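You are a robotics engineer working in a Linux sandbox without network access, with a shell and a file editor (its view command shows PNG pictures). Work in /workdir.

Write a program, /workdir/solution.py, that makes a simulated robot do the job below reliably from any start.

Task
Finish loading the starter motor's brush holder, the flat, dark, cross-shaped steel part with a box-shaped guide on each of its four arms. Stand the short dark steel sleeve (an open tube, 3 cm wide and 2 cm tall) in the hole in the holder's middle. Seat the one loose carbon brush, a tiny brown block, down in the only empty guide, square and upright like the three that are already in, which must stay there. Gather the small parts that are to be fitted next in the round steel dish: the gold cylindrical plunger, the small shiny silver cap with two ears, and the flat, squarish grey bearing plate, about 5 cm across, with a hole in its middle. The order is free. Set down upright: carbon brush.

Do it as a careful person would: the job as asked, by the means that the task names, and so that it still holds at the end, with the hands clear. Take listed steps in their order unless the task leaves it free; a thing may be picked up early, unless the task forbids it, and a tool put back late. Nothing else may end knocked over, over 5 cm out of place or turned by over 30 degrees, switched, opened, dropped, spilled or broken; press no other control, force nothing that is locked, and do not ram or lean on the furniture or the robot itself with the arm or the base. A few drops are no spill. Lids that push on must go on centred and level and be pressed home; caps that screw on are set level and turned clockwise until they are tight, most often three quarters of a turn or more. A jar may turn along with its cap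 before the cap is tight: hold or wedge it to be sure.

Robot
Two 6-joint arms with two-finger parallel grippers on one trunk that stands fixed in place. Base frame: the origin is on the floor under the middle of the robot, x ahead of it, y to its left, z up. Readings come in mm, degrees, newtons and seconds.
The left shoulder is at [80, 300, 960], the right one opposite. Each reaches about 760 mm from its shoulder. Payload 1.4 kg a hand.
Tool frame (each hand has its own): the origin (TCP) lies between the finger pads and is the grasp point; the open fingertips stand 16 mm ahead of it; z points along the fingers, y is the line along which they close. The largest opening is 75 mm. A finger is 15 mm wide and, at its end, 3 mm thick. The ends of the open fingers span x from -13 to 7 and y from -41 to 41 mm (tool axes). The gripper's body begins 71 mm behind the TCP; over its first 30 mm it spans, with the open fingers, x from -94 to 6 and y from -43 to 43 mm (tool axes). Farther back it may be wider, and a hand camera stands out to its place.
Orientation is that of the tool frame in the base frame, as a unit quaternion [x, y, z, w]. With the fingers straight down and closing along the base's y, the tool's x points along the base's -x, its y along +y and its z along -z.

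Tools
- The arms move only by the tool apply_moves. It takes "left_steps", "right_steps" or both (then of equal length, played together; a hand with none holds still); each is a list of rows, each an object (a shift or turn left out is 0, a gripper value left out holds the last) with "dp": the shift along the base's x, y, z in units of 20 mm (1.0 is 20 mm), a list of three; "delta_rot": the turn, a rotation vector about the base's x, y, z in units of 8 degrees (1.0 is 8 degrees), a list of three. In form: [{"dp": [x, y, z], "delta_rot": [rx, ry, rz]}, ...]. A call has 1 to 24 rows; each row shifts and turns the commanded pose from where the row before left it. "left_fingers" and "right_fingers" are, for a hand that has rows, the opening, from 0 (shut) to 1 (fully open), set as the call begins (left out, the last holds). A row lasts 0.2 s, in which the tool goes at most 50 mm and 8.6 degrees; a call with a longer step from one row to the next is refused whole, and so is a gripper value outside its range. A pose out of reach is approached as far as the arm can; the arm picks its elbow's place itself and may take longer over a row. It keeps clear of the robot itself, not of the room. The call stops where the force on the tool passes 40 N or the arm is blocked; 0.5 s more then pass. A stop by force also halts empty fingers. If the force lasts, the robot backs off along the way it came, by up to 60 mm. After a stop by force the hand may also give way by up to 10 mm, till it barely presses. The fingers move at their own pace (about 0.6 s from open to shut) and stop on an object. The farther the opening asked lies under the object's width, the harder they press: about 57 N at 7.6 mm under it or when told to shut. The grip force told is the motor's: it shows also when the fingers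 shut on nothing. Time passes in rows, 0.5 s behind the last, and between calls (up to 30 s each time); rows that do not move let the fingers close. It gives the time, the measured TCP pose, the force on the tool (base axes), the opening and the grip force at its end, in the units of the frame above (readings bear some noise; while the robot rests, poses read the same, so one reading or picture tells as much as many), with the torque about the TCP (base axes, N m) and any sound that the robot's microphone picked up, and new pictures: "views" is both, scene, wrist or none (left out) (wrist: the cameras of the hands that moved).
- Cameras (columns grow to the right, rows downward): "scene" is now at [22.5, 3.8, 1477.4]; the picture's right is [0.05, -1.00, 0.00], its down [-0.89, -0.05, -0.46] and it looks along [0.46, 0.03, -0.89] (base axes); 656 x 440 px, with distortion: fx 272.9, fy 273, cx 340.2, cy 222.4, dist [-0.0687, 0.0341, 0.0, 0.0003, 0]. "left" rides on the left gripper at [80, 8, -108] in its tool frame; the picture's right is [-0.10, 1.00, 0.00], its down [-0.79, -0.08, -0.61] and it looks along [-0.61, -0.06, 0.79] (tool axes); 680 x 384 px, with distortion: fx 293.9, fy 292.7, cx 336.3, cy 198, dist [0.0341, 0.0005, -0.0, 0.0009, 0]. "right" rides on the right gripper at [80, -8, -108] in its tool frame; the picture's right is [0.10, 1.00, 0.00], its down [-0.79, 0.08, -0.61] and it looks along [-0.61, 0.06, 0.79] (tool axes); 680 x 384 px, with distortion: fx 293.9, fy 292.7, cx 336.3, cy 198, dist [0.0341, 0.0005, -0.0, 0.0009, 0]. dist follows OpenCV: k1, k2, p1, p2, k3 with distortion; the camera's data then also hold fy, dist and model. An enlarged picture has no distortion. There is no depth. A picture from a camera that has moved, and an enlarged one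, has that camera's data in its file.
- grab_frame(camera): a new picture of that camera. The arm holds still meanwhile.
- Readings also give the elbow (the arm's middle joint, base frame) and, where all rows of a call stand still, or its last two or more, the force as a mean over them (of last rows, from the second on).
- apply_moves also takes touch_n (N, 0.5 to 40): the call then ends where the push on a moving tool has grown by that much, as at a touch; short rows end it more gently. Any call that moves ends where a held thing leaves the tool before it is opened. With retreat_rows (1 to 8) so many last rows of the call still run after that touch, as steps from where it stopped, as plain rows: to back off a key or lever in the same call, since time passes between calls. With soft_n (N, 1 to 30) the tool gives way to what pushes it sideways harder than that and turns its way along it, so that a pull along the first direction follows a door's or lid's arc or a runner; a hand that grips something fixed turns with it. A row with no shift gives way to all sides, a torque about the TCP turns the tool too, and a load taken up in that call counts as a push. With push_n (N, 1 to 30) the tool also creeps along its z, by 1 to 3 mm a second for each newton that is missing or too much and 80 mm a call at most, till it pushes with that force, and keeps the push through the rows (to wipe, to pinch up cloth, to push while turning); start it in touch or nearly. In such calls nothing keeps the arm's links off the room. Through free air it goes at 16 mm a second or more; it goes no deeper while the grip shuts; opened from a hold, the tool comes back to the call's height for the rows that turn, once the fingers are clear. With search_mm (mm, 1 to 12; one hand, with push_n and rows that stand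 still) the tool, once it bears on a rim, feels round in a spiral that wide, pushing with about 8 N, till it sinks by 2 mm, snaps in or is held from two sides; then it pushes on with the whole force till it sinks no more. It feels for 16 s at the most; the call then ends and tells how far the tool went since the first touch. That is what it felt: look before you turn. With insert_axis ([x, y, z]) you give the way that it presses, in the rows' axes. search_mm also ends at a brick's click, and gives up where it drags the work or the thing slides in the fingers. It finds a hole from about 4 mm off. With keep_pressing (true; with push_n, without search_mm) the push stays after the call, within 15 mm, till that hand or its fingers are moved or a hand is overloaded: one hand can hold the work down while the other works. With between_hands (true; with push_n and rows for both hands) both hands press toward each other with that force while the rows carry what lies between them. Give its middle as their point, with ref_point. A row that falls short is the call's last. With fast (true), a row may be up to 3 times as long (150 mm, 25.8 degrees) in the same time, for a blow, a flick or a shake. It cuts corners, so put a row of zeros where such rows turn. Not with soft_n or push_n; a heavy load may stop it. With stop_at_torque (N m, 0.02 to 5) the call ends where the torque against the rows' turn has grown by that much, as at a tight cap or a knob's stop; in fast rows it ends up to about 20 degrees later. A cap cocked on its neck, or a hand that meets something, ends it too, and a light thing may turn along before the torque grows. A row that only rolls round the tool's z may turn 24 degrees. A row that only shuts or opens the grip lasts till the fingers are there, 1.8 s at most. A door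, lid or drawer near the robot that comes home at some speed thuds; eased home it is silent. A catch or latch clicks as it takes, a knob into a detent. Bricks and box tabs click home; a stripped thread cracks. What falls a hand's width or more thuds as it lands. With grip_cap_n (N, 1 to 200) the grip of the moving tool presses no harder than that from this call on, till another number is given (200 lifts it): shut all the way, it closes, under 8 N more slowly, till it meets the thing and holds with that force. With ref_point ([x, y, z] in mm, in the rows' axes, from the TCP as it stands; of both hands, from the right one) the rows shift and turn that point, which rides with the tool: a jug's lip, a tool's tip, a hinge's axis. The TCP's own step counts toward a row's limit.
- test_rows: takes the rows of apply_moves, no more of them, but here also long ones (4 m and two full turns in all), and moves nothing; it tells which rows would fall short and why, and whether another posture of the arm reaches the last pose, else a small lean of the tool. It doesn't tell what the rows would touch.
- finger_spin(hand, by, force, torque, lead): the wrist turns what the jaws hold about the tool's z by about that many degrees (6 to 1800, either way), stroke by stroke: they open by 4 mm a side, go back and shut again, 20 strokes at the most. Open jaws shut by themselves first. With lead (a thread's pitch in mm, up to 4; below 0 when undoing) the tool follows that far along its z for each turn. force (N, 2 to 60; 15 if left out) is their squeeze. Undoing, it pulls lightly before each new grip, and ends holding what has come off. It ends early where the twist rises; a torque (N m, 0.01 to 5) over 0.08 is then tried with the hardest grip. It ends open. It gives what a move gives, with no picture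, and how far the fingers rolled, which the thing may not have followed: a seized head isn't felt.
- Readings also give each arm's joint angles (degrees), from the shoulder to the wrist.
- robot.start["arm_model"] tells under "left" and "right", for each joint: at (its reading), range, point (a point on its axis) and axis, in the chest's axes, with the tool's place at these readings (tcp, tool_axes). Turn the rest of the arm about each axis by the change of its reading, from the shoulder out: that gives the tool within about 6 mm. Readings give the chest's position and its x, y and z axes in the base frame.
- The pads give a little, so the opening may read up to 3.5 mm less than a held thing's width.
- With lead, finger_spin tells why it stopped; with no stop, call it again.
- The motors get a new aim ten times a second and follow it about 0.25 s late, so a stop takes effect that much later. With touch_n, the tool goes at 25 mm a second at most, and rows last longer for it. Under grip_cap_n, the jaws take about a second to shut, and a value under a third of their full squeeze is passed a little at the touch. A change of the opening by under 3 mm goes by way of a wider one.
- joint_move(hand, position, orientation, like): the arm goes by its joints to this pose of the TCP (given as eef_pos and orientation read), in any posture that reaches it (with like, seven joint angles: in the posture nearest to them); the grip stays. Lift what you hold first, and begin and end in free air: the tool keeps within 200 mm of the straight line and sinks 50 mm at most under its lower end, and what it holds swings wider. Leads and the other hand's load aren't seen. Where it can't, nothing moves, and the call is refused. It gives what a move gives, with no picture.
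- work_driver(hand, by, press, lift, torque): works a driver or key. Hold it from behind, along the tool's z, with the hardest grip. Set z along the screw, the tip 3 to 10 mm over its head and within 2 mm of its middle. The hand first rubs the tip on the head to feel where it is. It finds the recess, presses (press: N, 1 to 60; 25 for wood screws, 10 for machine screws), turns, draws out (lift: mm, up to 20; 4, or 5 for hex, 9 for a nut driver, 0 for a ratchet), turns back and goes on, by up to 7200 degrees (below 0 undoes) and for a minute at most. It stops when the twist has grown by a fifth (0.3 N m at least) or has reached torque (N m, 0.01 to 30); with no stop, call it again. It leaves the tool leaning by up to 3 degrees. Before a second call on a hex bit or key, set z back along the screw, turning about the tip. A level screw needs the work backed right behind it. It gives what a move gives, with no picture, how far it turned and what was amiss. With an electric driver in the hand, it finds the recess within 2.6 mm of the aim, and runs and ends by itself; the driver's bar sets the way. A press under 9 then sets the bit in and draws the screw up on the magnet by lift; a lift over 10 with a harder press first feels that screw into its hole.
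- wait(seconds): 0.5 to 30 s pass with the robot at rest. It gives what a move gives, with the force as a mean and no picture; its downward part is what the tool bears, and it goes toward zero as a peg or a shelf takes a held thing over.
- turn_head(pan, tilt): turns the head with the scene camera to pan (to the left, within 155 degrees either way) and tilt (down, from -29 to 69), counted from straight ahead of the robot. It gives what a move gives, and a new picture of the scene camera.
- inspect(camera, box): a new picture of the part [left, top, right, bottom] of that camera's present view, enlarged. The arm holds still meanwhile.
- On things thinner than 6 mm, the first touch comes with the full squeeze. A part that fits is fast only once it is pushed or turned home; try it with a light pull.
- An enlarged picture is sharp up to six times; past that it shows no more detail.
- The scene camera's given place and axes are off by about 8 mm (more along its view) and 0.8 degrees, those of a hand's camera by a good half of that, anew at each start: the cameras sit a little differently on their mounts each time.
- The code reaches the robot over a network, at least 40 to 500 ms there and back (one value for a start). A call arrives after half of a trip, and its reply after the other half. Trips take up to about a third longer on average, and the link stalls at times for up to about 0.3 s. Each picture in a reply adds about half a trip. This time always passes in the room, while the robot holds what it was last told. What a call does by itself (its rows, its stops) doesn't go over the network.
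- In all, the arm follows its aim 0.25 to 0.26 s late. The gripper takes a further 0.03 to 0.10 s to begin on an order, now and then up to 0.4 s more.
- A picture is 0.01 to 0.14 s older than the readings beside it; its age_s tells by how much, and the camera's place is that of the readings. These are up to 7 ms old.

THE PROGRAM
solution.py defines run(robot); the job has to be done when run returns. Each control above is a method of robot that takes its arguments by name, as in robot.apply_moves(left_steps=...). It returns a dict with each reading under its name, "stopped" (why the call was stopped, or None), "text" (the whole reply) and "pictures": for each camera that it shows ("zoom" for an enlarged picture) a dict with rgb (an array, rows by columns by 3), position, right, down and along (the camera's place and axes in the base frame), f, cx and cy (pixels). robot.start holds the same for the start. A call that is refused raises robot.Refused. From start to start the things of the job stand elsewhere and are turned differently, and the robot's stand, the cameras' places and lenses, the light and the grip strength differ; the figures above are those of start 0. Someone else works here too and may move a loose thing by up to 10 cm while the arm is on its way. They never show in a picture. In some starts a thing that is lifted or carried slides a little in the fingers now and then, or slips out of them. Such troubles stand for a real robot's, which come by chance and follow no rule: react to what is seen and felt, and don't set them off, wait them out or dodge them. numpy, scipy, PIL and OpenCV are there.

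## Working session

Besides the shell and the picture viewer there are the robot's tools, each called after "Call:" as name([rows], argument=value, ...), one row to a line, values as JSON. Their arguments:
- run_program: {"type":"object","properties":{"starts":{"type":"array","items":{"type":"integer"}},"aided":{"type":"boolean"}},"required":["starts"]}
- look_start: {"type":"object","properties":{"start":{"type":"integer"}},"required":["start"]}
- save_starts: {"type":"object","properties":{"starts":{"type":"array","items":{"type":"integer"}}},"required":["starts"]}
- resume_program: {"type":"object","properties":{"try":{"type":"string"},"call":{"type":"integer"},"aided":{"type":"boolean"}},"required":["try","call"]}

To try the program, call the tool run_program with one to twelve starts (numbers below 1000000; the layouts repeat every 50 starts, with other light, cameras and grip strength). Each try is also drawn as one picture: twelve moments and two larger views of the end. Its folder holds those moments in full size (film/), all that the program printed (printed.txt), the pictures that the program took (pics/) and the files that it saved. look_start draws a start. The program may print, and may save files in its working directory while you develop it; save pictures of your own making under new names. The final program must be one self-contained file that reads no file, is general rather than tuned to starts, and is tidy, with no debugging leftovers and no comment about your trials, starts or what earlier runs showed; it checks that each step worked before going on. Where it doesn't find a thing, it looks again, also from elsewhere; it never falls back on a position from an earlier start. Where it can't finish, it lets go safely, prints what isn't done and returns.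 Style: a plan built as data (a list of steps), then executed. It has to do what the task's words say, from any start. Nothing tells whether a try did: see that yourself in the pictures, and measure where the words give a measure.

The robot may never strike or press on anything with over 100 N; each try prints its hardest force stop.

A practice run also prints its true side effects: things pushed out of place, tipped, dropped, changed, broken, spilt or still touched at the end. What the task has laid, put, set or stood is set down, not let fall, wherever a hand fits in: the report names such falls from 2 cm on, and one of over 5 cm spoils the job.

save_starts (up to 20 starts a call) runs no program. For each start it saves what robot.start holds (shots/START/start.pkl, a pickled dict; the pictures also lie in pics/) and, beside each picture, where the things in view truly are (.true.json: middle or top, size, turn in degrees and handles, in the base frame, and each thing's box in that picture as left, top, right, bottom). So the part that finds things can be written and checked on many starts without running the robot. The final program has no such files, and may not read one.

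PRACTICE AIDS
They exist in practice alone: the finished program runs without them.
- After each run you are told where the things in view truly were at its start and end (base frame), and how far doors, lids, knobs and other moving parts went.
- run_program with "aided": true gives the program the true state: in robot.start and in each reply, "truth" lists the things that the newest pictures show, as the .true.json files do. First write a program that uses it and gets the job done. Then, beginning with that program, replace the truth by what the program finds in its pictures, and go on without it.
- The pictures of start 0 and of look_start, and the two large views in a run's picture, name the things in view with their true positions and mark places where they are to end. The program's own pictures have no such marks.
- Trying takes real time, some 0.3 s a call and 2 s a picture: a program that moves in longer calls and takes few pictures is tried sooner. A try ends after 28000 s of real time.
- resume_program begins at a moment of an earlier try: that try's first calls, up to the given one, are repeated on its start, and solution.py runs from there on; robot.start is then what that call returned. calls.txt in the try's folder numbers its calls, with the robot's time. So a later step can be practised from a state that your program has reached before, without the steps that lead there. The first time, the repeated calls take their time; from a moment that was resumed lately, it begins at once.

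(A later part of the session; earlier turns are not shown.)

```bash
cd /workdir && cat src/40_fit.py src/42_search.py src/44_parts.py
```

```text
# ---------------------------------------------------------------- fitting models to pictures

EDGE_SLOPE = 0.035      # change of log brightness per pixel at which an edge counts half


def edge_offsets(view, points, tangents, bright, reach):
    """For each edge point, the picture's best edge within reach mm across it.

    Gives which points are in view, their normals, the offsets (pixels) and the edges' quality (0 to 1)."""
    uv = view.project(points)
    along = view.project(points + 0.05 * tangents) - uv
    scale = view.scale(points.mean(0))
    keep = view.inside(uv) & (np.linalg.norm(along, axis=1) > 0.012 * scale)
    if not keep.any():
        return keep, np.zeros((0, 2)), np.zeros(0), np.zeros(0)
    uv, along = uv[keep], unit(along[keep])
    normal = along @ np.array([[0, 1.0], [-1, 0]])
    sign = np.sign(np.sum((view.project(points[keep] + 0.05 * bright[keep]) - uv) * normal, 1).round(4))

    width = max(reach * scale, 1.5)
    steps = np.arange(-np.ceil(2 * width) - 1, np.ceil(2 * width) + 2) / 2
    line = uv[:, None] + steps[:, None] * normal[:, None]
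    spread = np.linspace(-1, 1, 5) * np.clip(0.5 * scale, 1, 5)
    du, dv = [np.mean([sample(g, line + s * along[:, None]) for s in spread], 0) for g in view.slopes(0.8)]
    across = du * normal[:, None, :1] + dv * normal[:, None, 1:]
    lengthwise = du * along[:, None, :1] + dv * along[:, None, 1:]
    power, stray = (across ** 2).mean(2), (lengthwise ** 2).mean(2)
    quality = power / (power + 6 * stray + EDGE_SLOPE ** 2)
    quality *= np.where(sign[:, None] * across.mean(2) < 0, 0.2, 1)
    peak = (power[:, 1:-1] >= power[:, :-2]) & (power[:, 1:-1] > power[:, 2:])
    merit = quality[:, 1:-1] * peak
    best = (merit * power[:, 1:-1] ** 0.1 * np.exp(-(steps[1:-1] / width) ** 2)).argmax(1)
    rows = np.arange(len(uv))
    a, b, c = (np.sqrt(power[rows, best + k]) for k in range(3))
    between = np.clip(0.5 * (a - c) / np.minimum(a - 2 * b + c, -1e-9), -0.5, 0.5)
    return keep, normal, steps[best + 1] + between / 2, merit[rows, best]


def pixel_rates(view, points, normal, pivot):
    """How far each point moves along its normal per mm and degree of a nudge about the pivot."""
    local = apply(inv(view.T), points)
    n = normal * np.diag(view.K)[:2]
    push = np.c_[n, -np.sum(n * local[:, :2], 1) / local[:, 2]] / local[:, 2:] @ view.T[:3, :3].T
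    return np.c_[push, np.radians(np.cross(points - pivot, push))]


@dataclass
class Fit:
    T: np.ndarray
    score: float        # share of the visible edges that the picture bears out; less if they are all on one side
    shown: float        # length of the visible edges, mm

    @property
    def p(self):
        return self.T[:3, 3]

    @property
    def yaw(self):
        return heading(self.T[:3, 0])


def fit_shape(view, shape, T, slack, reaches, others=(), prior=None, axes=np.eye(3)):
    """Moves the shape from T onto the picture's edges, looking as far as each of reaches (mm) in turn.

    slack tells how far (mm, degrees) it is likely to lie from the prior, along and about the axes."""
    prior = T if prior is None else prior
    frame = np.kron(np.eye(2), axes)
    stiffness = frame @ np.diag(np.asarray(slack, float) ** -2) @ frame.T
    for reach in reaches:
        points, tangents, bright = shape.seen(T, view.eye, others)
        if len(points) < 8:
            return Fit(T, 0.0, 0.0)
        keep, normal, offset, quality = edge_offsets(view, points, tangents, bright, reach)
        if keep.sum() < 8:
            return Fit(T, 0.0, 0.0)
        scale = view.scale(T[:3, 3])
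        rates = pixel_rates(view, points[keep], normal, T[:3, 3])
        width = max(0.4 * reach * scale, 0.7)
        step, pull = np.zeros(6), stiffness @ gap(prior, T)
        for _ in range(4):
            weight = quality / (1 + ((offset - rates @ step) / width) ** 2) ** 2 / (3 * width) ** 2
            step = np.linalg.solve(rates.T * weight @ rates + stiffness, rates.T * weight @ offset + pull)
        T = nudged(T, step)
    merit = quality * np.exp(-0.5 * ((offset - rates @ step) / max(0.25 * scale, 0.9)) ** 2)
    uv = view.project(points[keep])
    halves = (uv - (uv.min(0) + uv.max(0)) / 2) @ circle(1, 0, 8)[:, :2].T >= 0
    weakest = (merit @ halves / np.maximum(halves.sum(0), 1)).min()
    return Fit(T, float(min(merit.mean(), 3 * weakest)), keep.sum() * shape.spacing)


def best_fit(view, shape, starts, *how, **more):
    return max((fit_shape(view, shape, T, *how, **more) for T in starts), key=lambda fit: fit.score)

def doubled(du, dv, floor):
    """Slopes of colours as vectors of twice their angle, of nearly unit length where they are steeper than floor."""
    power = (du * du + dv * dv).mean(2)
    return np.dstack([(du * du - dv * dv).mean(2), 2 * (du * dv).mean(2)]) / (power + floor ** 2)[..., None]


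def support(view, shape, shifts):
    """How well the picture's edges bear the shape out, under each of the shifts."""
    field = cv2.GaussianBlur(doubled(*view.slopes(1.0), 0.02), (0, 0), 0.5 * view.scale(shape.points.mean(0)))
    along = unit(view.project(shape.points + 0.1 * shape.tangents) - view.project(shape.points))
    pattern = np.c_[along[:, 1] ** 2 - along[:, 0] ** 2, -2 * along[:, 0] * along[:, 1]]
    uv = view.project(shape.points + shifts[:, None])
    shown = view.inside(uv)
    return ((sample(field, uv) * pattern).sum(2) * shown).sum(1) / np.maximum(shown.sum(1), 40) * view.scale(shape.points.mean(0))


def edge_field(view, corner, shape, z, mm):
    """The picture's sharp edges seen from above, as vectors of twice their angle, mm per pixel."""
    middle = [*(np.asarray(corner) + np.asarray(shape) * mm / 2), z]
    fine = int(np.clip(round(view.scale(middle) * mm), 1, 6))
    start, size = np.asarray(corner) - mm * (fine - 1) / (2 * fine), np.asarray(shape) * fine
    top = cv2.GaussianBlur(view.top_view(view.log, start, size, z, mm / fine), (0, 0), 0.7)
    top -= cv2.GaussianBlur(top, (0, 0), 2.5)
    known = cv2.erode(view.top_view(np.ones(view.size[::-1], np.uint8), start, size, z, mm / fine), np.ones((13, 13)))
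    field = doubled(*(cv2.Scharr(top, cv2.CV_32F, *d) / 32 for d in ((0, 1), (1, 0))), EDGE_SLOPE) * known[..., None]
    return cv2.GaussianBlur(cv2.resize(field, tuple(shape[::-1]), interpolation=cv2.INTER_AREA) * fine, (0, 0), 1.0)


def stencil(view, shape, T, centre, z, mm, half, others):
    """What edge_field would show round the centre of the shape at T, and the area that it covers."""
    points, tangents, _ = shape.seen(T, view.eye, others)
    flat, ahead = (view.on_plane(view.project(p), z)[:, :2] for p in (points, points + 0.1 * tangents))
    cells = np.clip(np.round((flat - centre[:2]) / mm).astype(int) + half, 0, 2 * half)
    d = (ahead - flat) * 10
    length = np.linalg.norm(d, axis=1)[:, None] + 1e-6
    field, area = np.zeros((2 * half + 1,) * 2 + (2,), np.float32), np.zeros((2 * half + 1,) * 2, np.float32)
    np.add.at(field, tuple(cells.T), np.c_[d[:, 1] ** 2 - d[:, 0] ** 2, -2 * d[:, 0] * d[:, 1]] / length)
    field = cv2.GaussianBlur(field, (0, 0), 1.0)
    size = np.linalg.norm(field, axis=2, keepdims=True)
    field /= np.sqrt(size + 0.3 * size.max() + 1e-6)
    if len(cells):
        cv2.fillConvexPoly(area, cv2.convexHull(cells[:, ::-1].astype(np.int32)), 1.0)
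    return field / (np.linalg.norm(field) + 1e-6), cv2.dilate(area, np.ones((7, 7)))


def sweep(view, shape, rests, centre, reach, mm, others=(), count=3):
    """Tries the shape in each of its resting poses everywhere within reach of centre, on a floor at that height.

    Gives the count best matches and their poses, at places or in poses well apart."""
    middle = apply(rests[0], shape.points).mean(0)
    z, span = centre[2] + middle[2], round(reach / mm)
    slant = apart(view.eye, centre) / max(view.eye[2] - z, 40.0)
    half = int(max(np.max(np.hypot(p[:, 0], p[:, 1]) + slant * np.abs(p[:, 2] - middle[2]) * 1.2)
                   for p in (apply(rest, shape.points) for rest in rests)) / mm) + 5
    corner = np.asarray(centre[:2], float) - (span + half) * mm
    field = edge_field(view, corner, (2 * (span + half) + 1,) * 2, z, mm)
    energy = (field ** 2).sum(2)
    if energy.max() < 0.02:
        return []
    poses, matches = [shifted(rest, centre) for rest in rests], []
    for T in poses:
        pattern, area = stencil(view, shape, T, centre, z, mm, half, others)
        around = np.maximum(cv2.matchTemplate(energy, area, cv2.TM_CCORR), 0) + 0.01 * area.sum()
        matches.append(cv2.matchTemplate(field, pattern, cv2.TM_CCORR) / np.sqrt(around + 1e-6))
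    matches, found = np.array(matches), []
    for _ in range(count):
        k, i, j = np.unravel_index(matches.argmax(), matches.shape)
        found.append((matches[k, i, j], shifted(poses[k], ((i - span) * mm, (j - span) * mm, 0))))
        alike = [np.trace(rest[:3, :3].T @ rests[k][:3, :3]) > 2.8 for rest in rests]
        matches[alike, max(i - 4, 0):i + 5, max(j - 4, 0):j + 5] = -1
    return found


# ---------------------------------------------------------------- the things of the job (mm, origin under the middle)

RIM_Z, GUIDE_FLOOR_Z, DISH_FLOOR_Z = 13, 3, 13
GUIDE = pose((26, 0, GUIDE_FLOOR_Z))        # where a brush sits in the guide on the holder's x axis
PIGTAIL = np.array([(3.1, 0.6, 8.6), (2.8, 0.9, 10.2), (2.1, 1.5, 11.2), (1.2, 2.1, 11.7), (0.2, 2.7, 11.9),
                    (-1.0, 3.2, 11.9), (-2.2, 3.5, 11.9)])
RED, YELLOW, BRIGHT = np.array([1, -0.5, -0.5]), np.array([0.5, 0.5, -1]), np.full(3, 1 / 3)


def holder_shape():
    shape, floor = Shape(1.2), 3.3
    near, back, far, inner, outer = 15.84, 35.42, 36.8, 7.04, 8.5
    for T in map(spin, (0, 90, 180, 270)):
        def edge(a, b, bright=(0, 0, 0)):
            shape.line(apply(T, a), apply(T, b), apply(T, bright))

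        shape.block((back, -outer, 0), (far, outer, RIM_Z), T)
        edge((far, -outer, RIM_Z), (far, outer, RIM_Z), (-1, 0, 0))
        edge((back, -inner, RIM_Z), (back, inner, RIM_Z), (1, 0, 0))
        edge((far, -outer, floor), (far, outer, floor))
        for s in (-1, 1):
            shape.block((near, s * inner, 0), (far, s * outer, RIM_Z), T)
            edge((near, s * outer, RIM_Z), (far, s * outer, RIM_Z), (0, -s, 0))
            edge((near, s * inner, RIM_Z), (back, s * inner, RIM_Z), (0, s, 0))
            edge((near, s * outer, floor), (far, s * outer, floor))
            for x in (near, far):
                edge((x, s * outer, floor), (x, s * outer, RIM_Z))
        shape.ring(1.85, (18.1, 18.1, 4.3), -1, T=T)
        shape.ring(16.75, (0, 0, floor), span=(32, 58), T=T)
        shape.ring(32.7, (0, 0, 2.0), span=(17, 73), T=T)
    return shape


def brush_shape():
    shape = Shape(0.6)
    shape.box((-5.4, -5.5, 0.3), (5.4, 5.5, 7.5))
    return shape


def sleeve_shape():
    shape = Shape(1.2)
    shape.wall(((12.6, 0.6), (12.6, 17.5)), ((15.3, 0.6), (15.3, 17.5)))
    shape.limbs.append((15.35, 0.6, 15.35, 17.5, np.eye(4)))
    for z, bright in ((0.6, 0), (17.5, 1)):
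        shape.ring(15.35, (0, 0, z))
        shape.ring(12.35, (0, 0, z), bright)
    return shape


def cap_shape():
    shape, flange, corner = Shape(1.0), 1.5, 61.0
    shape.drum(10.9, flange, 10.9, 11.6)
    shape.drum(10.9, 11.6, 9.4, 13.1)
    shape.ring(10.9, (0, 0, flange))
    shape.ring(10.9, (0, 0, 11.6), -1)
    shape.ring(9.4, (0, 0, 13.1))
    shape.ring(9.7, (0, 0, 0), 1)
    for T in map(spin, (0, 180)):
        shape.ring(1.8, (17.5, 0, flange), 1, T=T)
        shape.ring(4.45, (17.5, 0, flange), span=(-corner, corner), T=T)
        shape.ring(12.95, (0, 0, flange), span=(corner, 180 - corner), T=T)
        for out in (rot((0, 0, corner))[:, 0], rot((0, 0, -corner))[:, 0]):
            shape.line(apply(T, 12.95 * out + flange * UP), apply(T, 4.45 * out + (17.5, 0, flange)))
    shape.solid([(0.93 * x, 0.93 * y, z) for x, y, _ in shape.points for z in (0.05, flange - 0.05)])
    return shape


def plate_shape():
    shape, top = Shape(1.3), 2.9
    outline = [(-24.4, -16), (-22.7, -19.8), (-18.6, -21.5), (18.6, -21.5), (22.7, -19.8), (24.4, -16), (24.4, 11.2),
               (21.8, 16), (14.7, 20.6), (11.7, 21.5), (-18.6, 21.5), (-22.7, 19.8), (-24.4, 16)]
    shape.solid([(x, y, z) for x, y in outline for z in (0.05, top - 0.05)])
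    for z in (0, top):
        shape.path([(x, y, z) for x, y in outline], closed=True)
        for x, y in ((-19.3, 13.5), (-17.6, -14.5), (15.5, -15.5)):
            shape.ring(1.6, (x, y, z), 1)
    for r, z, bright in ((15.9, top, 0), (13.5, 5.5, 0), (9.0, 5.5, 0), (6.2, 4.1, 1), (6.2, 0, 1)):
        shape.ring(r, (1.5, 2.5, z), bright)
    shape.box((-24.5, -4.2, top), (-22.6, 15.0, 9.0))
    return shape


def plunger_shape():
    shape, axis = Shape(1.3), pose((0, 0, 9.6), rot((0, 90, 0)))
    for r, a, b in ((9.4, -0.9, 35.6), (9.9, -6.7, -0.9), (4.8, -15.8, -6.7), (7.7, -20.5, -15.8)):
        shape.drum(r, a, r, b, axis)
        shape.ring(r, (0, 0, a), T=axis)
        shape.ring(r, (0, 0, b), T=axis)
    shape.box((-35.8, -4.1, 8.7), (-20.5, 4.1, 10.5))
    return shape


def dish_shape():
    shape = Shape(4.0)
    shape.ring(74.0, (0, 0, 41.5))
    shape.ring(63.0, (0, 0, 13.0))
    shape.wall(((64, 5), (70.5, 37)), ((65, 5), (71.5, 37)))
    return shape


@dataclass(eq=False)
class Lie:
    """A way of resting on a floor. Its own frame is level, on the floor under the thing's middle."""
    headings: range         # those that look different
    pinches: list = ()      # the point between the fingertips, the heading along which they close, and the width there
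    tip: float = 0.0        # the thing's turn from upright, about the frame's y
    roll: float = 0.0       # and before that about its own axis

    @property
    def turn(self):
        return rot((0, self.tip, 0)) @ rot((0, 0, self.roll))


@dataclass(eq=False)
class Kind:
    """How a thing looks, lies and is held. The first of its lies is upright."""
    name: str
    shape: Shape
    height: float
    grain: float            # mm per cell of the search for it
    clarity: float          # the usual score of a good fit in a close-up
    lies: list
    mark: tuple = None      # points on it, a colour, and by how much they stand out from the bench in that colour
    lean: float = 0.0       # of the fingers, at which they hold it and the camera sees it best
    grip: float = 20.0      # N
    leeway: float = 1.6     # mm by which the fingertips may miss their height on it

    def __post_init__(self):
        flat = self.shape.points[:, :2]
        outline = np.vstack([flat[ConvexHull(flat).vertices], [0, 0]])
        self.radius = np.linalg.norm(outline, axis=1).max()
        self.bulk = np.array([(x, y, z) for x, y in outline for z in (0, self.height)])

    def middle(self, T):
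        return apply(T, self.height / 2 * UP)

    def covers(self, T, point):
        """Whether the point lies over the thing, or within a few mm of it."""
        return np.hypot(*(apply(inv(T), point)[:2] / (self.bulk[:, :2].max(0) + 2))) < 1

    def grounded(self, R):
        """The thing's pose when turned so and touching a floor at the origin, under its middle."""
        T = pose(R=R) @ pose(-self.height / 2 * UP)
        return shifted(T, (self.height / 2 if R[2, 2] > 0.9999 else -apply(T, self.shape.points)[:, 2].min()) * UP)

    def resting(self, lie):
        """The thing's pose in the frame of the lie."""
        return self.grounded(lie.turn)

    def rests(self, lies, facing=0.0, cant=0.0):
        """The thing's poses in those lies, at all headings; with a cant, leaning by so much to any side."""
        return [self.grounded(rot(by) @ rot((0, 0, facing + a)) @ lie.turn) for lie in lies for a in lie.headings
                for by in circle(cant, 0, 1 if not cant else 6 if len(lie.headings) > 1 else 16)]

    def lie(self, T):
        """The lie that is nearest to the pose."""
        return min(self.lies, key=lambda lie: angle_between(lie.turn[2], T[2, :3]))

    def footing(self, T):
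        """The level frame of that lie."""
        T = T @ inv(self.resting(self.lie(T)))
        return pose(T[:3, 3], rot((0, 0, heading(T[:3, 0]))))

    def settled(self, T, floor):
        """The pose in which it comes to rest from T on a floor of that height."""
        footing = self.footing(T)
        return shifted(footing, (floor - footing[2, 3]) * UP) @ self.resting(self.lie(T))

    def tint(self, view, T):
        """How far (0 to 1) the picture shows the thing's telltale colour; the dish mirrors too much for it to tell."""
        if self.mark is None or self.footing(T)[2, 3] > BENCH_Z + 8 or (T[2, 2] < 0.5 and self is not BRUSH):
            return 1.0
        points, colour, contrast = self.mark
        return float(np.clip(np.nan_to_num((view.colour(apply(T, points)) - view.bench) @ colour / contrast), 0, 1))


def pinches(point, closings, width):
    return [(point, closing, width) for closing in closings]


ALL_ROUND, HALF_ROUND, LENGTHWISE, CROSSWISE = range(0, 360, 15), range(-90, 90, 15), (0, 180), (90, 270)
PLATE_PINCHES = pinches((0, 0, 0), CROSSWISE, 43) + pinches((0, 2, 0), LENGTHWISE, 48.9)

HOLDER = Kind("brush holder", holder_shape(), RIM_Z, 1.3, 0.72, [Lie(range(-42, 48, 6))])
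DISH = Kind("dish", dish_shape(), 42, 2.5, 0.5, [Lie(range(1))])
PLUNGER = Kind("plunger", plunger_shape(), 19.5, 1.3, 0.44, [Lie(range(0, 360, 6), pinches((11, 0, 4), CROSSWISE, 18.8))],
               ([(x, 0, 12) for x in range(5, 32, 4)], YELLOW, 0.4))
PLATE = Kind("bearing plate", plate_shape(), 9, 1.1, 0.6,
             [Lie(range(0, 360, 8), PLATE_PINCHES), Lie(range(0, 360, 8), PLATE_PINCHES, 175)])
CAP = Kind("cap", cap_shape(), 13, 0.9, 0.52,
           [Lie(HALF_ROUND, pinches((0, 0, 3.5), ALL_ROUND, 21.8)), Lie(HALF_ROUND, pinches((0, 0, 5), CROSSWISE, 25.9), 180),
            *(Lie(ALL_ROUND, pinches((0, 0, 9), LENGTHWISE, 13.5), 101, roll) for roll in (-61, 61))],
           (circle(5, 13), BRIGHT, 0.6))
SLEEVE = Kind("sleeve", sleeve_shape(), 18, 0.9, 0.65,
              [Lie(range(1), pinches((0, 0, 13.2), ALL_ROUND, 30.6)), Lie(HALF_ROUND, pinches((2, 0, 9), CROSSWISE, 30.6), 90)],
              (circle(5, 17), -BRIGHT, 0.3), -25, 45, 0.9)
BRUSH = Kind("carbon brush", brush_shape(), 13, 0.6, 0.72,
             [Lie(ALL_ROUND, pinches((0, 0, 4.2), LENGTHWISE + CROSSWISE, 11.5)),
              *(Lie(ALL_ROUND, pinches((-1.5, 0, 2), CROSSWISE, 11.5), 90, roll) for roll in (0, 90, 180, 270))],
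             (PIGTAIL, RED, 0.45), -30, leeway=0.7)
BASES = (HOLDER, DISH)
KINDS = BASES + (PLUNGER, PLATE, CAP, SLEEVE, BRUSH)


def recognise(kind, windows, rests, slack=(0.3, 0.3), others=(), count=4, allowed=lambda T: True):
    """The best fit of the kind in any window (a view, a point on a floor and the reach round it), and that view.

    rests are the poses to try; slack is the doubt about its height (mm) and tilt (degrees). The score counts the telltale colour in."""
    hits = []
    for view, centre, reach in windows:
        mm = max(kind.grain, 0.9 / view.scale(centre))
        found = sweep(view, kind.shape, rests, centre, reach, mm, others, count)
        hits += [(match * (0.5 + kind.tint(view, T)), T, view, mm) for match, T in found if allowed(T)]
    best = Fit(np.eye(4), 0.0, 0.0), None
    for _, T, view, mm in sorted(hits, key=lambda hit: -hit[0])[:3 * count]:
        fit = fit_shape(view, kind.shape, T, (5, 5, *slack, slack[1], 8), mm * np.array([1.6, 1.2, 1, 0.7, 0.5]), others)
        fit.score *= 0.4 + 0.6 * kind.tint(view, fit.T)
        if fit.score > best[0].score:
            best = fit, view
    return best
```

```bash
cd /workdir && cat src/45_map.py src/50_chain.py src/52_hand.py
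```

```text
# ---------------------------------------------------------------- the bench's own pattern as a map

class BenchMap:
    """A top view of the bench: where it is clear, and its mottling, by which a hand camera finds its true pose."""
    CORNER, SHAPE, PATCH = np.array([200, -620]), (580, 1240), 16

    def __init__(self, views):
        total, self.cover = np.zeros(self.SHAPE + (2,), np.float32), np.zeros(self.SHAPE, np.float32)
        for view in views:
            pattern, known = self.pattern(view, np.ones(view.size[::-1], np.uint8))
            total += pattern
            self.cover += known
        self.image = total / np.maximum(self.cover, 1)[..., None]
        _, labels, stats, _ = cv2.connectedComponentsWithStats(cv2.erode(1 - self.marks(views), disc(9)))
        bare = cv2.dilate(np.uint8(labels == 1 + stats[1:, cv2.CC_STAT_AREA].argmax()), disc(9))
        self.clear = np.uint8(binary_fill_holes(bare))      # the bare bench and what stands free on it
        self.fringed = cv2.morphologyEx(np.pad(self.clear, 95), cv2.MORPH_CLOSE, disc(90))[95:-95, 95:-95]
        self.stains = np.zeros_like(self.clear)             # marks that belong to the bench

    def marks(self, views):
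        """Where the pictures show something else than the bench's soft mottling."""
        total, cover = np.zeros(self.SHAPE + (4,), np.float32), np.zeros(self.SHAPE + (1,), np.float32)
        for view in views:
            sharp = np.sqrt(sum(((a - b) ** 2).mean(2) for a, b in zip(view.slopes(0.8), view.slopes(2.5))))
            known = cv2.erode(view.top_view(np.ones_like(sharp), self.CORNER, self.SHAPE), disc(3))[..., None]
            total += view.top_view(np.dstack([sharp, view.log]), self.CORNER, self.SHAPE) * known
            cover += known
        top = cv2.GaussianBlur(total / np.maximum(cover, 0.01), (0, 0), 1.2)
        top -= np.median(top[180:380, 400:840], (0, 1))
        return np.uint8((top[..., 0] > 0.022) | (np.abs(top[..., 1:].mean(2)) > 1) | (np.ptp(top[..., 1:], axis=2) > 0.4))

    def cells(self, points):
        """Columns and rows."""
        return np.clip(np.round(np.atleast_2d(points)[:, :2] - self.CORNER), 0, np.array(self.SHAPE) - 1).astype(np.int32)[:, ::-1]

    def shadow(self, points, eye):
        """What a body with those corners stands on or hides from the eye, widened by a margin."""
        hidden = eye + (points - eye) * (BENCH_Z - eye[2]) / (points[:, 2:] - eye[2])
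        hull = cv2.convexHull(self.cells(np.vstack([points, hidden])))
        return cv2.dilate(cv2.fillConvexPoly(np.zeros(self.SHAPE, np.uint8), hull, 1), disc(4))

    def is_clear(self, points):
        column, row = self.cells(points).T
        return self.clear[row, column] > 0

    def blobs(self, marks):
        """The middle and the reach of each cluster of marks, the largest first."""
        count, labels = cv2.connectedComponents(cv2.dilate(marks, disc(4)))
        clusters = sorted((np.argwhere((labels == k) & (marks > 0)) for k in range(1, count)), key=len, reverse=True)
        return [(np.r_[self.CORNER + (cells.min(0) + cells.max(0)) / 2, BENCH_Z], np.ptp(cells, axis=0).max() / 2 + 12)
                for cells in clusters if len(cells) > 60]

    def pattern(self, view, mask):
        """Local contrast in brightness and hue, seen from above, and where it is known."""
        known = cv2.erode(view.top_view(mask, self.CORNER, self.SHAPE), np.ones((3, 3))).astype(np.float32)
        top = view.top_view(cv2.GaussianBlur(view.log, (0, 0), 0.7), self.CORNER, self.SHAPE)
        top = np.dstack([top.mean(2), 2 * (top[..., 0] - top[..., 2])]) * known[..., None]
        fine, wide = (cv2.GaussianBlur(top, (0, 0), s) / (cv2.GaussianBlur(known, (0, 0), s)[..., None] + 1e-4)
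                      for s in (1.5, 6))
        return np.tanh((fine - wide) / 0.06) * known[..., None], known

    def matches(self, view, mask, reach):
        """Bench points, and the pixels at which the view shows them."""
        pattern, known = self.pattern(view, mask)
        half, edge = self.PATCH, self.PATCH + reach
        whole = cv2.erode(known * np.minimum(self.cover, 1), np.ones((2 * half + 1,) * 2))
        spots = np.argwhere(whole[edge:-edge:10, edge:-edge:10] > 0) * 10 + edge
        to_picture = view.plane_map(self.CORNER, BENCH_Z, 1.0)
        points, pixels = [], []
        for i, j in spots[np.linspace(0, len(spots) - 1, min(len(spots), 300)).astype(int)]:
            match = cv2.matchTemplate(self.image[i - edge:i + edge + 1, j - edge:j + edge + 1],
                                      pattern[i - half:i + half + 1, j - half:j + half + 1], cv2.TM_CCORR_NORMED)
            _, best, _, (b, a) = cv2.minMaxLoc(match)
            if best > 0.4 and 0 < a < 2 * reach and 0 < b < 2 * reach:
                fine = [0.5 * (lo - hi) / min(lo - 2 * best + hi, -1e-6)
                        for lo, hi in (match[a - 1:a + 2:2, b], match[a, b - 1:b + 2:2])]
                points.append([*(self.CORNER + (i + a - reach, j + b - reach) + fine), BENCH_Z])
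                u = to_picture @ (j, i, 1)
                pixels.append(u[:2] / u[2])
        return np.array(points), np.array(pixels)

    def locate(self, view, mask, pivot, covariance):
        """How to nudge the view about the pivot onto the pattern, and the information (inverse covariance) in that.

        covariance tells how far off the view may be. None if the pattern isn't found."""
        start, step, prior = view.T, np.zeros(6), np.linalg.inv(covariance)
        lever = np.sqrt(np.trace(covariance[:3, :3])) + 3 * np.sqrt(np.trace(covariance[3:, 3:]))
        for reach in (int(np.clip(2 * lever, 7, 36)), 4):
            points, pixels = self.matches(view, mask, reach)
            if len(points) < 15:
                break
            points, pixels = np.repeat(points, 2, 0), pixels.ravel()
            normals = np.tile(np.eye(2), (len(points) // 2, 1))
            tolerance = np.array([0.45 * view.scale(p) for p in points]) + 0.15
            for attempt in range(4):
                rates = -pixel_rates(view, points, normals, pivot + step[:3]) / tolerance[:, None]
                miss = (pixels - view.project(points[::2]).ravel()) / tolerance + rates @ step
                if attempt == 0 and reach > 4:
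                    step = consensus(rates, miss, prior)
                weight = np.repeat((1 + ((miss - rates @ step) ** 2).reshape(-1, 2).sum(1) / 2) ** -2, 2)
                information = rates.T * weight @ rates / 3
                evidence = rates.T * weight @ miss / 3
                step = np.linalg.solve(information + prior, evidence)
                view.T = nudged(pose(pivot), step) @ pose(-pivot) @ start
        view.T = start
        if len(points) < 30 or weight.sum() < max(30, 0.2 * len(weight)) or step @ prior @ step > 40:
            return None
        self.stats = weight.sum() / 2, len(weight) / 2, step @ prior @ step  #dbg
        return np.linalg.solve(information + 1e-6 * prior, evidence), information


def consensus(rates, miss, prior):
    """The step that explains most of the matches (pairs of rows), from those that a few of them suggest."""
    rng = np.random.default_rng(0)
    best, most = np.zeros(6), 0.0
    for _ in range(150):
        rows = (2 * rng.integers(len(miss) // 2, size=(3, 1)) + [0, 1]).ravel()
        for _ in range(2):
            step = np.linalg.solve(rates[rows].T @ rates[rows] + prior, rates[rows].T @ miss[rows])
            agree = ((miss - rates @ step) ** 2).reshape(-1, 2).sum(1) < 9
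            rows = np.repeat(agree, 2)
        merit = agree.sum() - 0.3 * step @ prior @ step
        if merit > most:
            best, most = step, merit
    return best


# ---------------------------------------------------------------- an arm's geometry

class Chain:
    """An arm's six joints, and an estimate of how its true pose differs from the motors' readings."""
    JOINTS = [0, 1, 3, 4, 5, 6]
    LEAST_ELBOW = 18.0      # an arm near its full stretch follows its commands badly
    FIRST_DOUBT = np.diag(np.array([1, 1, 1, 2.5, 2, 3.5, 12, 10, 4, 0.6, 0.6, 0.6]) ** 2)

    def __init__(self, start, side):
        model = start["arm_model"][side]
        chest = pose(start["chest position"], np.array(start["chest axes"]).T)
        self.at, self.limits, points, axes = (np.array(model[key], float)[self.JOINTS]
                                              for key in ("at", "range", "point", "axis"))
        self.limits[2, 0] = self.LEAST_ELBOW
        self.points, self.axes = apply(chest, points), unit(axes @ chest[:3, :3].T)
        self.tool = chest @ pose(model["tcp"], Rotation.from_matrix(np.array(model["tool_axes"]).T).as_matrix())
        square = np.r_[0, self.at[1:4], 90, 0]
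        self.at, (self.tool, self.points, self.axes) = square, self.posed(square)
        self.wrist = self.points[5] + self.axes[5] * ((self.points[4] - self.points[5]) @ self.axes[5])
        self.wrist_frame = Rotation.from_matrix(self.axes[3:].T * (1, 1, -1)).as_matrix()
        # The errors: six joint offsets, a shift of the base and a turn of the hand about the TCP.
        self.error = np.zeros(12)
        self.doubt, self.last_fixed = self.FIRST_DOUBT, None

    def posed(self, q):
        """The tool's pose, and each joint's point and axis, at the joint angles q."""
        T, points, axes = np.eye(4), np.zeros((6, 3)), np.zeros((6, 3))
        for k in range(6):
            points[k], axes[k] = apply(T, self.points[k]), T[:3, :3] @ self.axes[k]
            R = rot(self.axes[k] * (q[k] - self.at[k]))
            T = T @ pose(self.points[k] - R @ self.points[k], R)
        return T @ self.tool, points, axes

    def forward(self, q):
        return self.posed(q)[0]

    def inverse(self, T):
        """Joint angles for the pose, whatever their limits; None if it is out of reach."""
        move = T @ inv(self.tool)
        out = apply(move, self.wrist) - self.points[0]
        turn = heading(out) - heading(self.wrist - self.points[0])
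        M = self.wrist_frame.T @ rot((0, 0, -turn)) @ move[:3, :3] @ self.wrist_frame
        pitch, swing, roll = np.arctan2(-M[1, 2], M[2, 2]), np.arcsin(M[0, 2]), np.arctan2(M[0, 1], M[0, 0])
        shoulder, elbow, fore, wrist = (np.vstack([self.points[1:4], self.wrist]) - self.points[0]) @ (1j, 0, 1)
        target = rot((0, 0, -turn)) @ out @ (1j, 0, 1)
        upper, lower, span = elbow - shoulder, fore - elbow, target - shoulder - (wrist - fore) * np.exp(1j * pitch)
        cosine = (abs(span) ** 2 - abs(upper) ** 2 - abs(lower) ** 2) / (2 * abs(upper * lower))
        if abs(cosine) > 1:
            return None
        bend = np.arccos(cosine) - np.angle(lower / upper)
        lift = np.angle(span / (upper + lower * np.exp(1j * bend)))
        return self.at + np.r_[turn * np.sign(self.axes[0, 2]), np.degrees([lift, bend, pitch - lift - bend, swing, roll])]

    def true_pose(self, q):
        return shifted(self.forward(q + self.error[:6]), self.error[6:9]) @ pose(R=rot(self.error[9:]))

    def solve(self, T):
        """The readings at which the tool truly stands at T; None if it is out of reach."""
        q = self.inverse(shifted(T, -self.error[6:9]) @ pose(R=rot(-self.error[9:])))
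        return None if q is None else q - self.error[:6]

    def room(self, q):
        """Degrees to the nearest joint limit."""
        return -90.0 if q is None else float(np.minimum(q - self.limits[:, 0], self.limits[:, 1] - q).min())

    def strain(self, tool):
        """Grows as the joints near their limits on coming down to that pose; infinite if the arm doesn't get there."""
        q = self.solve(tool) if apart(tool[:3, 3], self.points[0]) < 700 else None
        if self.room(q) < 3:
            return np.inf
        room = min(self.room(q), self.room(self.solve(shifted(tool, 55 * UP))))
        return np.inf if room < 3 else 2 * np.exp(-room / 6) + np.exp((46 - q[2]) / 7)

    def spread(self, q):
        """The true pose's nudge per unit of each error, and the errors' covariance on coming to q."""
        T, points, axes = self.posed(q + self.error[:6])
        rates = np.vstack([np.radians(np.cross(axes, T[:3, 3] - points)).T, axes.T])
        moved = 0.0 if self.last_fixed is None else np.linalg.norm((q - self.last_fixed)[:5]) / 30
        drift = np.r_[np.full(6, 0.1), np.full(3, 0.4), np.full(3, 0.06)] ** 2 * (0.3 + moved)
        return np.c_[rates, np.eye(6, 3), np.vstack([np.zeros((3, 3)), T[:3, :3]])], self.doubt + np.diag(drift)

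    def covariance(self, q, more_doubt):
        rates, doubt = self.spread(q)
        return rates @ (doubt + more_doubt) @ rates.T

    def learn(self, q, T, information):
        """Takes in that the tool truly stood at T, with that inverse covariance, at the readings q."""
        before = self.error.copy()
        for _ in range(3):
            rates, doubt = self.spread(q)
            gain = doubt @ rates.T @ np.linalg.solve(information @ rates @ doubt @ rates.T + np.eye(6), information)
            self.error = before + gain @ (gap(T, self.true_pose(q)) + rates @ (self.error - before))
        self.doubt, self.last_fixed = doubt - gain @ rates @ doubt, q

# ---------------------------------------------------------------- the hand, and what it must keep clear of

TIP_CORNERS = np.array([(-5.7, 0, 17.7), (7.3, 0, 17.7)])


def tool_turn(closing, lean):
    """The tool's axes when the fingers close level along that heading and lean away from the camera."""
    return rot((0, 0, closing - 90)) @ rot((0, -lean, 0)) @ np.diag([-1.0, 1, -1])


def pinching(point, closing, lean):
    """The tool's pose with the lowest part of the pads at the point."""
    R = tool_turn(closing, lean)
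    middle = R @ (np.clip(1 + 0.19 * lean, -5.7, 7.3), 0, 17.7)
    return pose(np.asarray(point) - [*middle[:2], (TIP_CORNERS @ R[2]).min()], R)


def finger_shape(opening):
    """The fingers' outlines, in the tool frame."""
    shape = Shape(0.8)
    for s in (-1, 1):
        def at(*corners):
            return [(x, s * (opening / 2 + y), z) for x, y, z in corners]

        for _ in range(3):
            shape.path(at((7, 0.2, 16), (7, 2.6, 16)))
        shape.path(at((7, 3.27, 14), (7, 7.75, -10.8), (7, 13.55, -25)))
        shape.path(at((7, -0.1, 15), (7, 1.36, -20)))
        if opening > 25:
            shape.path(at((6, -0.1, 16), (-4, -0.1, 16), (-26.5, 0.2, -10)))
    return shape


def finger_solids(opening):
    shape = Shape(1.0)
    for s in (-1, 1):
        shape.solid([(x, s * (opening / 2 + y), z) for z, back, thick in ((16, -4, 3), (-45, -57, 18))
                     for x in (back, 7) for y in (0, thick)])
    return shape


def hand_points(opening):
    """Points on the outside of a hand, in the tool frame; away from the tips they stand out by a safe distance."""
    levels = ((17.7, -5.7, 7.3, 3), (9, -13, 7.3, 4.5), (2, -19, 8, 6), (-10, -30, 9, 10), (-25, -50, 12, 18),
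              (-45, -76, 14, 32), (-62, -102, 14, 34), (-100, -102, 14, 34))
    fingers = [(x, s * (opening / 2 + y), z) for z, back, front, thick in levels
               for x in np.linspace(back, front, 4) for y in (0, thick) for s in (-1, 1)]
    camera = [(x, y, z) for x, z in ((68, -112), (92, -98), (108, -118)) for y in (-22, -8, 8, 22)]
    return np.array(fingers + camera)


class Terrain:
    """Heights above the bench of what stands on it, widened by a margin (mm); beyond clear_to stand other things."""
    CORNER, CELL, SHAPE = np.array([0, -700]), 2.0, (500, 700)

    def __init__(self, places, clear_to, margin):
        self.heights = np.zeros(self.SHAPE, np.uint8)
        for kind, T in places.items():
            layer, points = np.zeros_like(self.heights), apply(T, kind.bulk)
            top = kind.height if kind in BASES else points[:, 2].max() - BENCH_Z
            cv2.fillConvexPoly(layer, cv2.convexHull(self.cells(points)), round(top))
            if kind is DISH:
                self.fill(layer, T, 63, DISH_FLOOR_Z)
            self.raise_to(layer)
        self.heights = cv2.dilate(self.heights, disc(round(margin / self.CELL)))
        self.heights[int(clear_to / self.CELL):] = 110

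    def fill(self, layer, T, radius, height):
        return cv2.circle(layer, self.cells(T[None, :3, 3])[0].tolist(), round(radius / self.CELL), round(height), -1)

    def raise_to(self, heights):
        self.heights = np.maximum(self.heights, heights)

    def allow_for(self, kind, T, shift):
        """Makes room for a thing that may stand up to shift mm from T."""
        self.raise_to(self.fill(np.zeros_like(self.heights), T, kind.radius + shift, kind.height))

    def cells(self, points):
        """Columns and rows."""
        cells = np.round((points[:, :2] - self.CORNER) / self.CELL)
        return np.clip(cells, 0, np.array(self.SHAPE) - 1).astype(np.int32)[:, ::-1]

    def clearance(self, points):
        column, row = self.cells(points).T
        return float((points[:, 2] - BENCH_Z - self.heights[row, column]).min())
```

```bash
cd /workdir && cat src/60_arm.py
```

```text
# ---------------------------------------------------------------- moving an arm

class Setback(Exception):
    """Something has gone wrong that a fresh start of the step may mend."""


class DeadEnd(Setback):
    """The step can't be done as things now stand."""


class Arm:
    PLAY = np.array([0.25, 0.8, 0.55, 0.3, 0.3, 0.3])       # degrees by which friction holds each joint back
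    RUN_UP = 24.0                                           # mm over which a landing gets its joints sliding

    def __init__(self, robot, side):
        self.robot, self.side = robot, side
        self.chain, self.camera = Chain(robot.start, side), Camera(robot, side)
        self._read(robot.start)
        self.aim = self.q       # where the joints would come to rest without friction
        self.told_mount = self.mount = inv(self.chain.forward(self.q)) @ self.camera.first.told
        self.skew = np.eye(6, 7) / 50       # normal equations for the shift between the camera's data and the readings
        self.home = pose((250, 480 if side == "left" else -480, 1000), tool_turn(90, 10))
        self.mount_score = 0.0      # how well the fingers have been seen to fit the mount

    def _read(self, reply):
        self.reading = pose(reply[self.side + "_eef_pos"], Rotation.from_quat(reply[self.side + "_orientation"]).as_matrix())
        self.q, self.width = np.array(reply[self.side + "_joint angles"])[Chain.JOINTS], reply[self.side + "_gripper_width"]
        self._refine(self.reading)

    def _refine(self, T):
        q = self.chain.inverse(T)
        self.q = self.q if q is None else q

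    @property
    def pose(self):
        return self.chain.true_pose(self.q)

    def _call(self, steps, **options):
        rows = [{"dp": (step[:3] / 20).tolist(), "delta_rot": (step[3:] / 8).tolist()} for step in steps]
        try:
            reply = self.robot.apply_moves(**{self.side + "_steps": rows}, views="none", **options)
        except self.robot.Refused as refusal:
            raise Setback(f"a move was refused: {refusal}") from refusal
        self._read(reply)
        if reply["stopped"]:
            self.aim = self.q
            raise Setback(reply["stopped"])

    def rest(self):
        self._call(np.zeros((6, 6)))

    def set_fingers(self, opening, force=200):
        """Sets the opening. Under less than their full force, the fingers creep toward it."""
        self._call(np.zeros((6, 6)), grip_cap_n=force, **{self.side + "_fingers": float(np.clip(opening / 75, 0, 1))})

    def go(self, path, heed=1.0):
        """Leads the joints through the path, each commanded ahead by its play, and leaves them slack at its end.

        heed is the share of the miss at the end that later moves make up for."""
        if not len(path):
            return
        aims, passed, way = [self.aim], self.q, np.zeros(6)
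        for q in path:
            moves = np.abs(q - passed) > 0.03
            way, passed = np.where(moves, np.sign(q - passed), way), np.where(moves, q, passed)
            aims.append(np.where(way == 0, self.aim, q + way * self.PLAY))
        aims += [aims[-1] - way * self.PLAY] * 2
        poses, steps = [self.chain.forward(q) for q in aims], []
        for step in map(gap, poses[1:], poses):
            parts = int(max(np.linalg.norm(step[:3]) / 48, np.linalg.norm(step[3:]) / 8.4)) + 1
            steps += [step / parts] * parts
        for end in range((len(steps) - 1) % 24 + 1, len(steps) + 1, 24):
            self._call(steps[max(end - 24, 0):end])
        note("  follow", self.side[0], len(steps), "miss", (self.q - path[-1]) * np.where(way, 1, np.nan), way.astype(int), gap(self.chain.forward(self.q), self.chain.forward(path[-1]))[:3], quiet=True)  #dbg
        self.aim = aims[-1] + heed * (self.q - path[-1]) * np.abs(way)

    def angles(self, T):
        """Joint angles for the pose, drawn in toward the shoulder and kept within what the joints can do."""
        inward = unit((self.chain.points[0] - T[:3, 3]) * (1, 1, 0))
        for by in range(0, 400, 2):
            q = self.chain.solve(shifted(T, by * inward))
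            if q is not None and q[2] > 10:
                return np.clip(q, self.chain.limits[:, 0] + 2, self.chain.limits[:, 1] - 2)
        raise Setback("a place is out of reach")

    def paced(self, way, pace):
        """A path through the joint angles of way, at most pace mm a row, that starts and ends gently."""
        poses = [self.chain.forward(q) for q in way]
        steps = np.array([gap(b, a) for a, b in zip(poses, poses[1:])])
        along = np.r_[0, np.cumsum(np.maximum(np.linalg.norm(steps[:, :3], axis=1), 4.5 * np.linalg.norm(steps[:, 3:], axis=1)))]
        if along[-1] < 1:
            return []
        marks = [0.0]
        while marks[-1] < along[-1] / 2:
            marks.append(marks[-1] + min(pace, 3 + 0.7 * marks[-1]))
        marks = np.array(marks) * along[-1] / 2 / marks[-1]
        marks = np.r_[marks[1:], along[-1] - marks[-2::-1]]
        return list(np.array([np.interp(marks, along, column) for column in np.transpose(way)]).T)

    def upward(self, by):
        """A path straight up."""
        here = self.pose
        way = [self.angles(shifted(here, z * UP)) for z in np.linspace(0, by, 2 + int(by / 15))[1:]]
        return self.paced([self.q] + way, 20) if by > 1 else []

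    def rise(self, by):
        self.go(self.upward(by))

    def travel(self, goal, terrain, points, headroom):
        """Takes the tool to the goal or above it, with the points (tool frame) headroom mm over the terrain."""
        here, start, end = self.pose, self.q, self.angles(goal)
        length = max(np.linalg.norm(goal[:3, 3] - here[:3, 3]), 2.5 * np.abs(end - start).max(), 1.0)
        shares = np.linspace(0, 1, 3 + int(length / 10))
        swung = [self.chain.true_pose(start + share * (end - start)) for share in shares]
        direct = [nudged(here, share * gap(goal, here)) for share in shares]
        for straight, level in ((1, 1), (0.5, 1), (1, 0), (0.7, 0), (0.35, 0), (0, 0)):
            poses = [nudged(T, gap(D, T) * (straight, straight, 1, level, level, level)) for T, D in zip(swung, direct)]
            lifts = np.array([max(headroom - terrain.clearance(apply(T, points)), 0) for T in poses])
            lifts = (lifts - 0.6 * length * np.abs(shares - shares[:, None])).max(1)
            poses = [shifted(T, lift * UP) for T, lift in zip(poses, lifts)]
            way = [self.chain.solve(T) for T in poses]
            if all(q is not None and q[2] > min(start[2], end[2], 48) - 6 for q in way):
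                if not level or (min(map(self.chain.room, way)) > 0 and np.abs(np.diff(way, axis=0)).max() < 12):
                    break
        self.go(self.upward(lifts[0]) + self.paced([self.angles(T) for T in poses], 30))

    def land(self, goal, heed=1.0):
        """Comes straight down on the goal, always in the same way, so that friction leaves the same miss."""
        height = max(self.pose[2, 3] - goal[2, 3], self.RUN_UP)
        path = self.upward(goal[2, 3] + height - self.pose[2, 3])
        descent = np.array([self.angles(shifted(goal, z * UP)) for z in np.arange(0, height + 2, 4)[::-1]])
        idle = np.abs(descent[-6] - descent[-1]) < 0.4
        descent[:, idle] = descent[-1, idle]
        path += self.paced([path[-1] if path else self.q, descent[0] - 0.7 * idle], 15)
        self.go(path + [descent[0] - 0.35 * idle, *descent, descent[-1], descent[-1]], heed)

    def press_down(self, goal):
        """Goes on down to the goal from where a landing has left it, without a run-up."""
        depth = self.pose[2, 3] - goal[2, 3]
        if depth > 2.5:
            path = [self.angles(shifted(goal, z * UP)) for z in np.linspace(depth, 0, 2 + int(depth / 3))[1:]]
            self.go(path + path[-1:] * 2, 0)

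    def settle_on(self, goal, hover, press, near, tries):
        """Lands on the goal, or press mm below it, till the miss is near enough (mm across, mm up or down).

        Landings in free air, hover mm higher, teach it the friction's share. Tells whether it got there."""
        for attempt in range(1, tries + 1):
            heed = max(1 / attempt, 0.35)
            if press or attempt == 1:
                self.land(shifted(goal, hover * UP), heed)
            self.land(shifted(goal, -press * UP), 0 if press else min(heed, 0.5))
            miss = gap(self.pose, goal)
            note("  settle miss", miss)  #dbg
            if np.hypot(*miss[:2]) < near[0] and -press - near[1] < miss[2] < near[1]:
                return True
        return False

    def _placed(self, view):
        """The view with its true pose. Its data also show how the arm has crept since the last reading."""
        told = view.told @ inv(self.told_mount)
        rates = np.c_[np.eye(3), told[:3, :3]]
        self.skew += rates.T @ np.c_[rates, gap(told, self.reading)[:3]]
        self._refine(shifted(told, -rates @ np.linalg.solve(self.skew[:, :6], self.skew[:, 6])))
        view.T = self.pose @ self.mount
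        return view

    def frame(self):
        return self._placed(self.camera.frame())

    def close_up(self, centre, span):
        return self._placed(self.camera.zoom(self.pose @ self.mount, centre, span))

    def fingers(self):
        """The fingers, as something that hides other things."""
        return finger_solids(self.width), self.pose

    def find_fingertips(self):
        """Corrects the camera's place on the hand from where it sees the fingers, unless it saw them better before."""
        tips, looks = np.array([7.0, 0, 10]), []
        for opening, span in ((22, 38), (75, 66)):
            self.set_fingers(opening)
            view = self.camera.zoom(self.told_mount, tips, span)
            view.T = self.told_mount
            looks.append((view, finger_shape(self.width)))
        ray = unit(tips - self.told_mount[:3, 3])
        across = unit(np.cross(ray, (0, 1, 0)))
        axes = np.array([across, np.cross(ray, across), ray]).T
        shifts = np.array(list(product(range(-15, 16), range(-15, 16), range(-26, 27, 2)))) @ axes.T
        T, score = pose(shifts[sum(support(*look, shifts) for look in looks).argmax()]), 0.0
        # The wide opening tells the distance best, the narrow one the direction.
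        for look, slack in zip(looks[::-1], ((1, 1, 4), (2, 2, 0.5))):
            fit = fit_shape(*look, T, slack + (0.01,) * 3, (1.4, 1, 0.7, 0.5), axes=axes)
            T, score = fit.T, score + fit.score / 2
        show(looks[0][0], "fingers", (looks[0][1], T))  #dbg
        note("fingertips", self.side, T[:3, 3] @ axes, round(score, 2))  #dbg
        if score > self.mount_score:
            self.mount, self.mount_score = inv(T) @ self.told_mount, score
```

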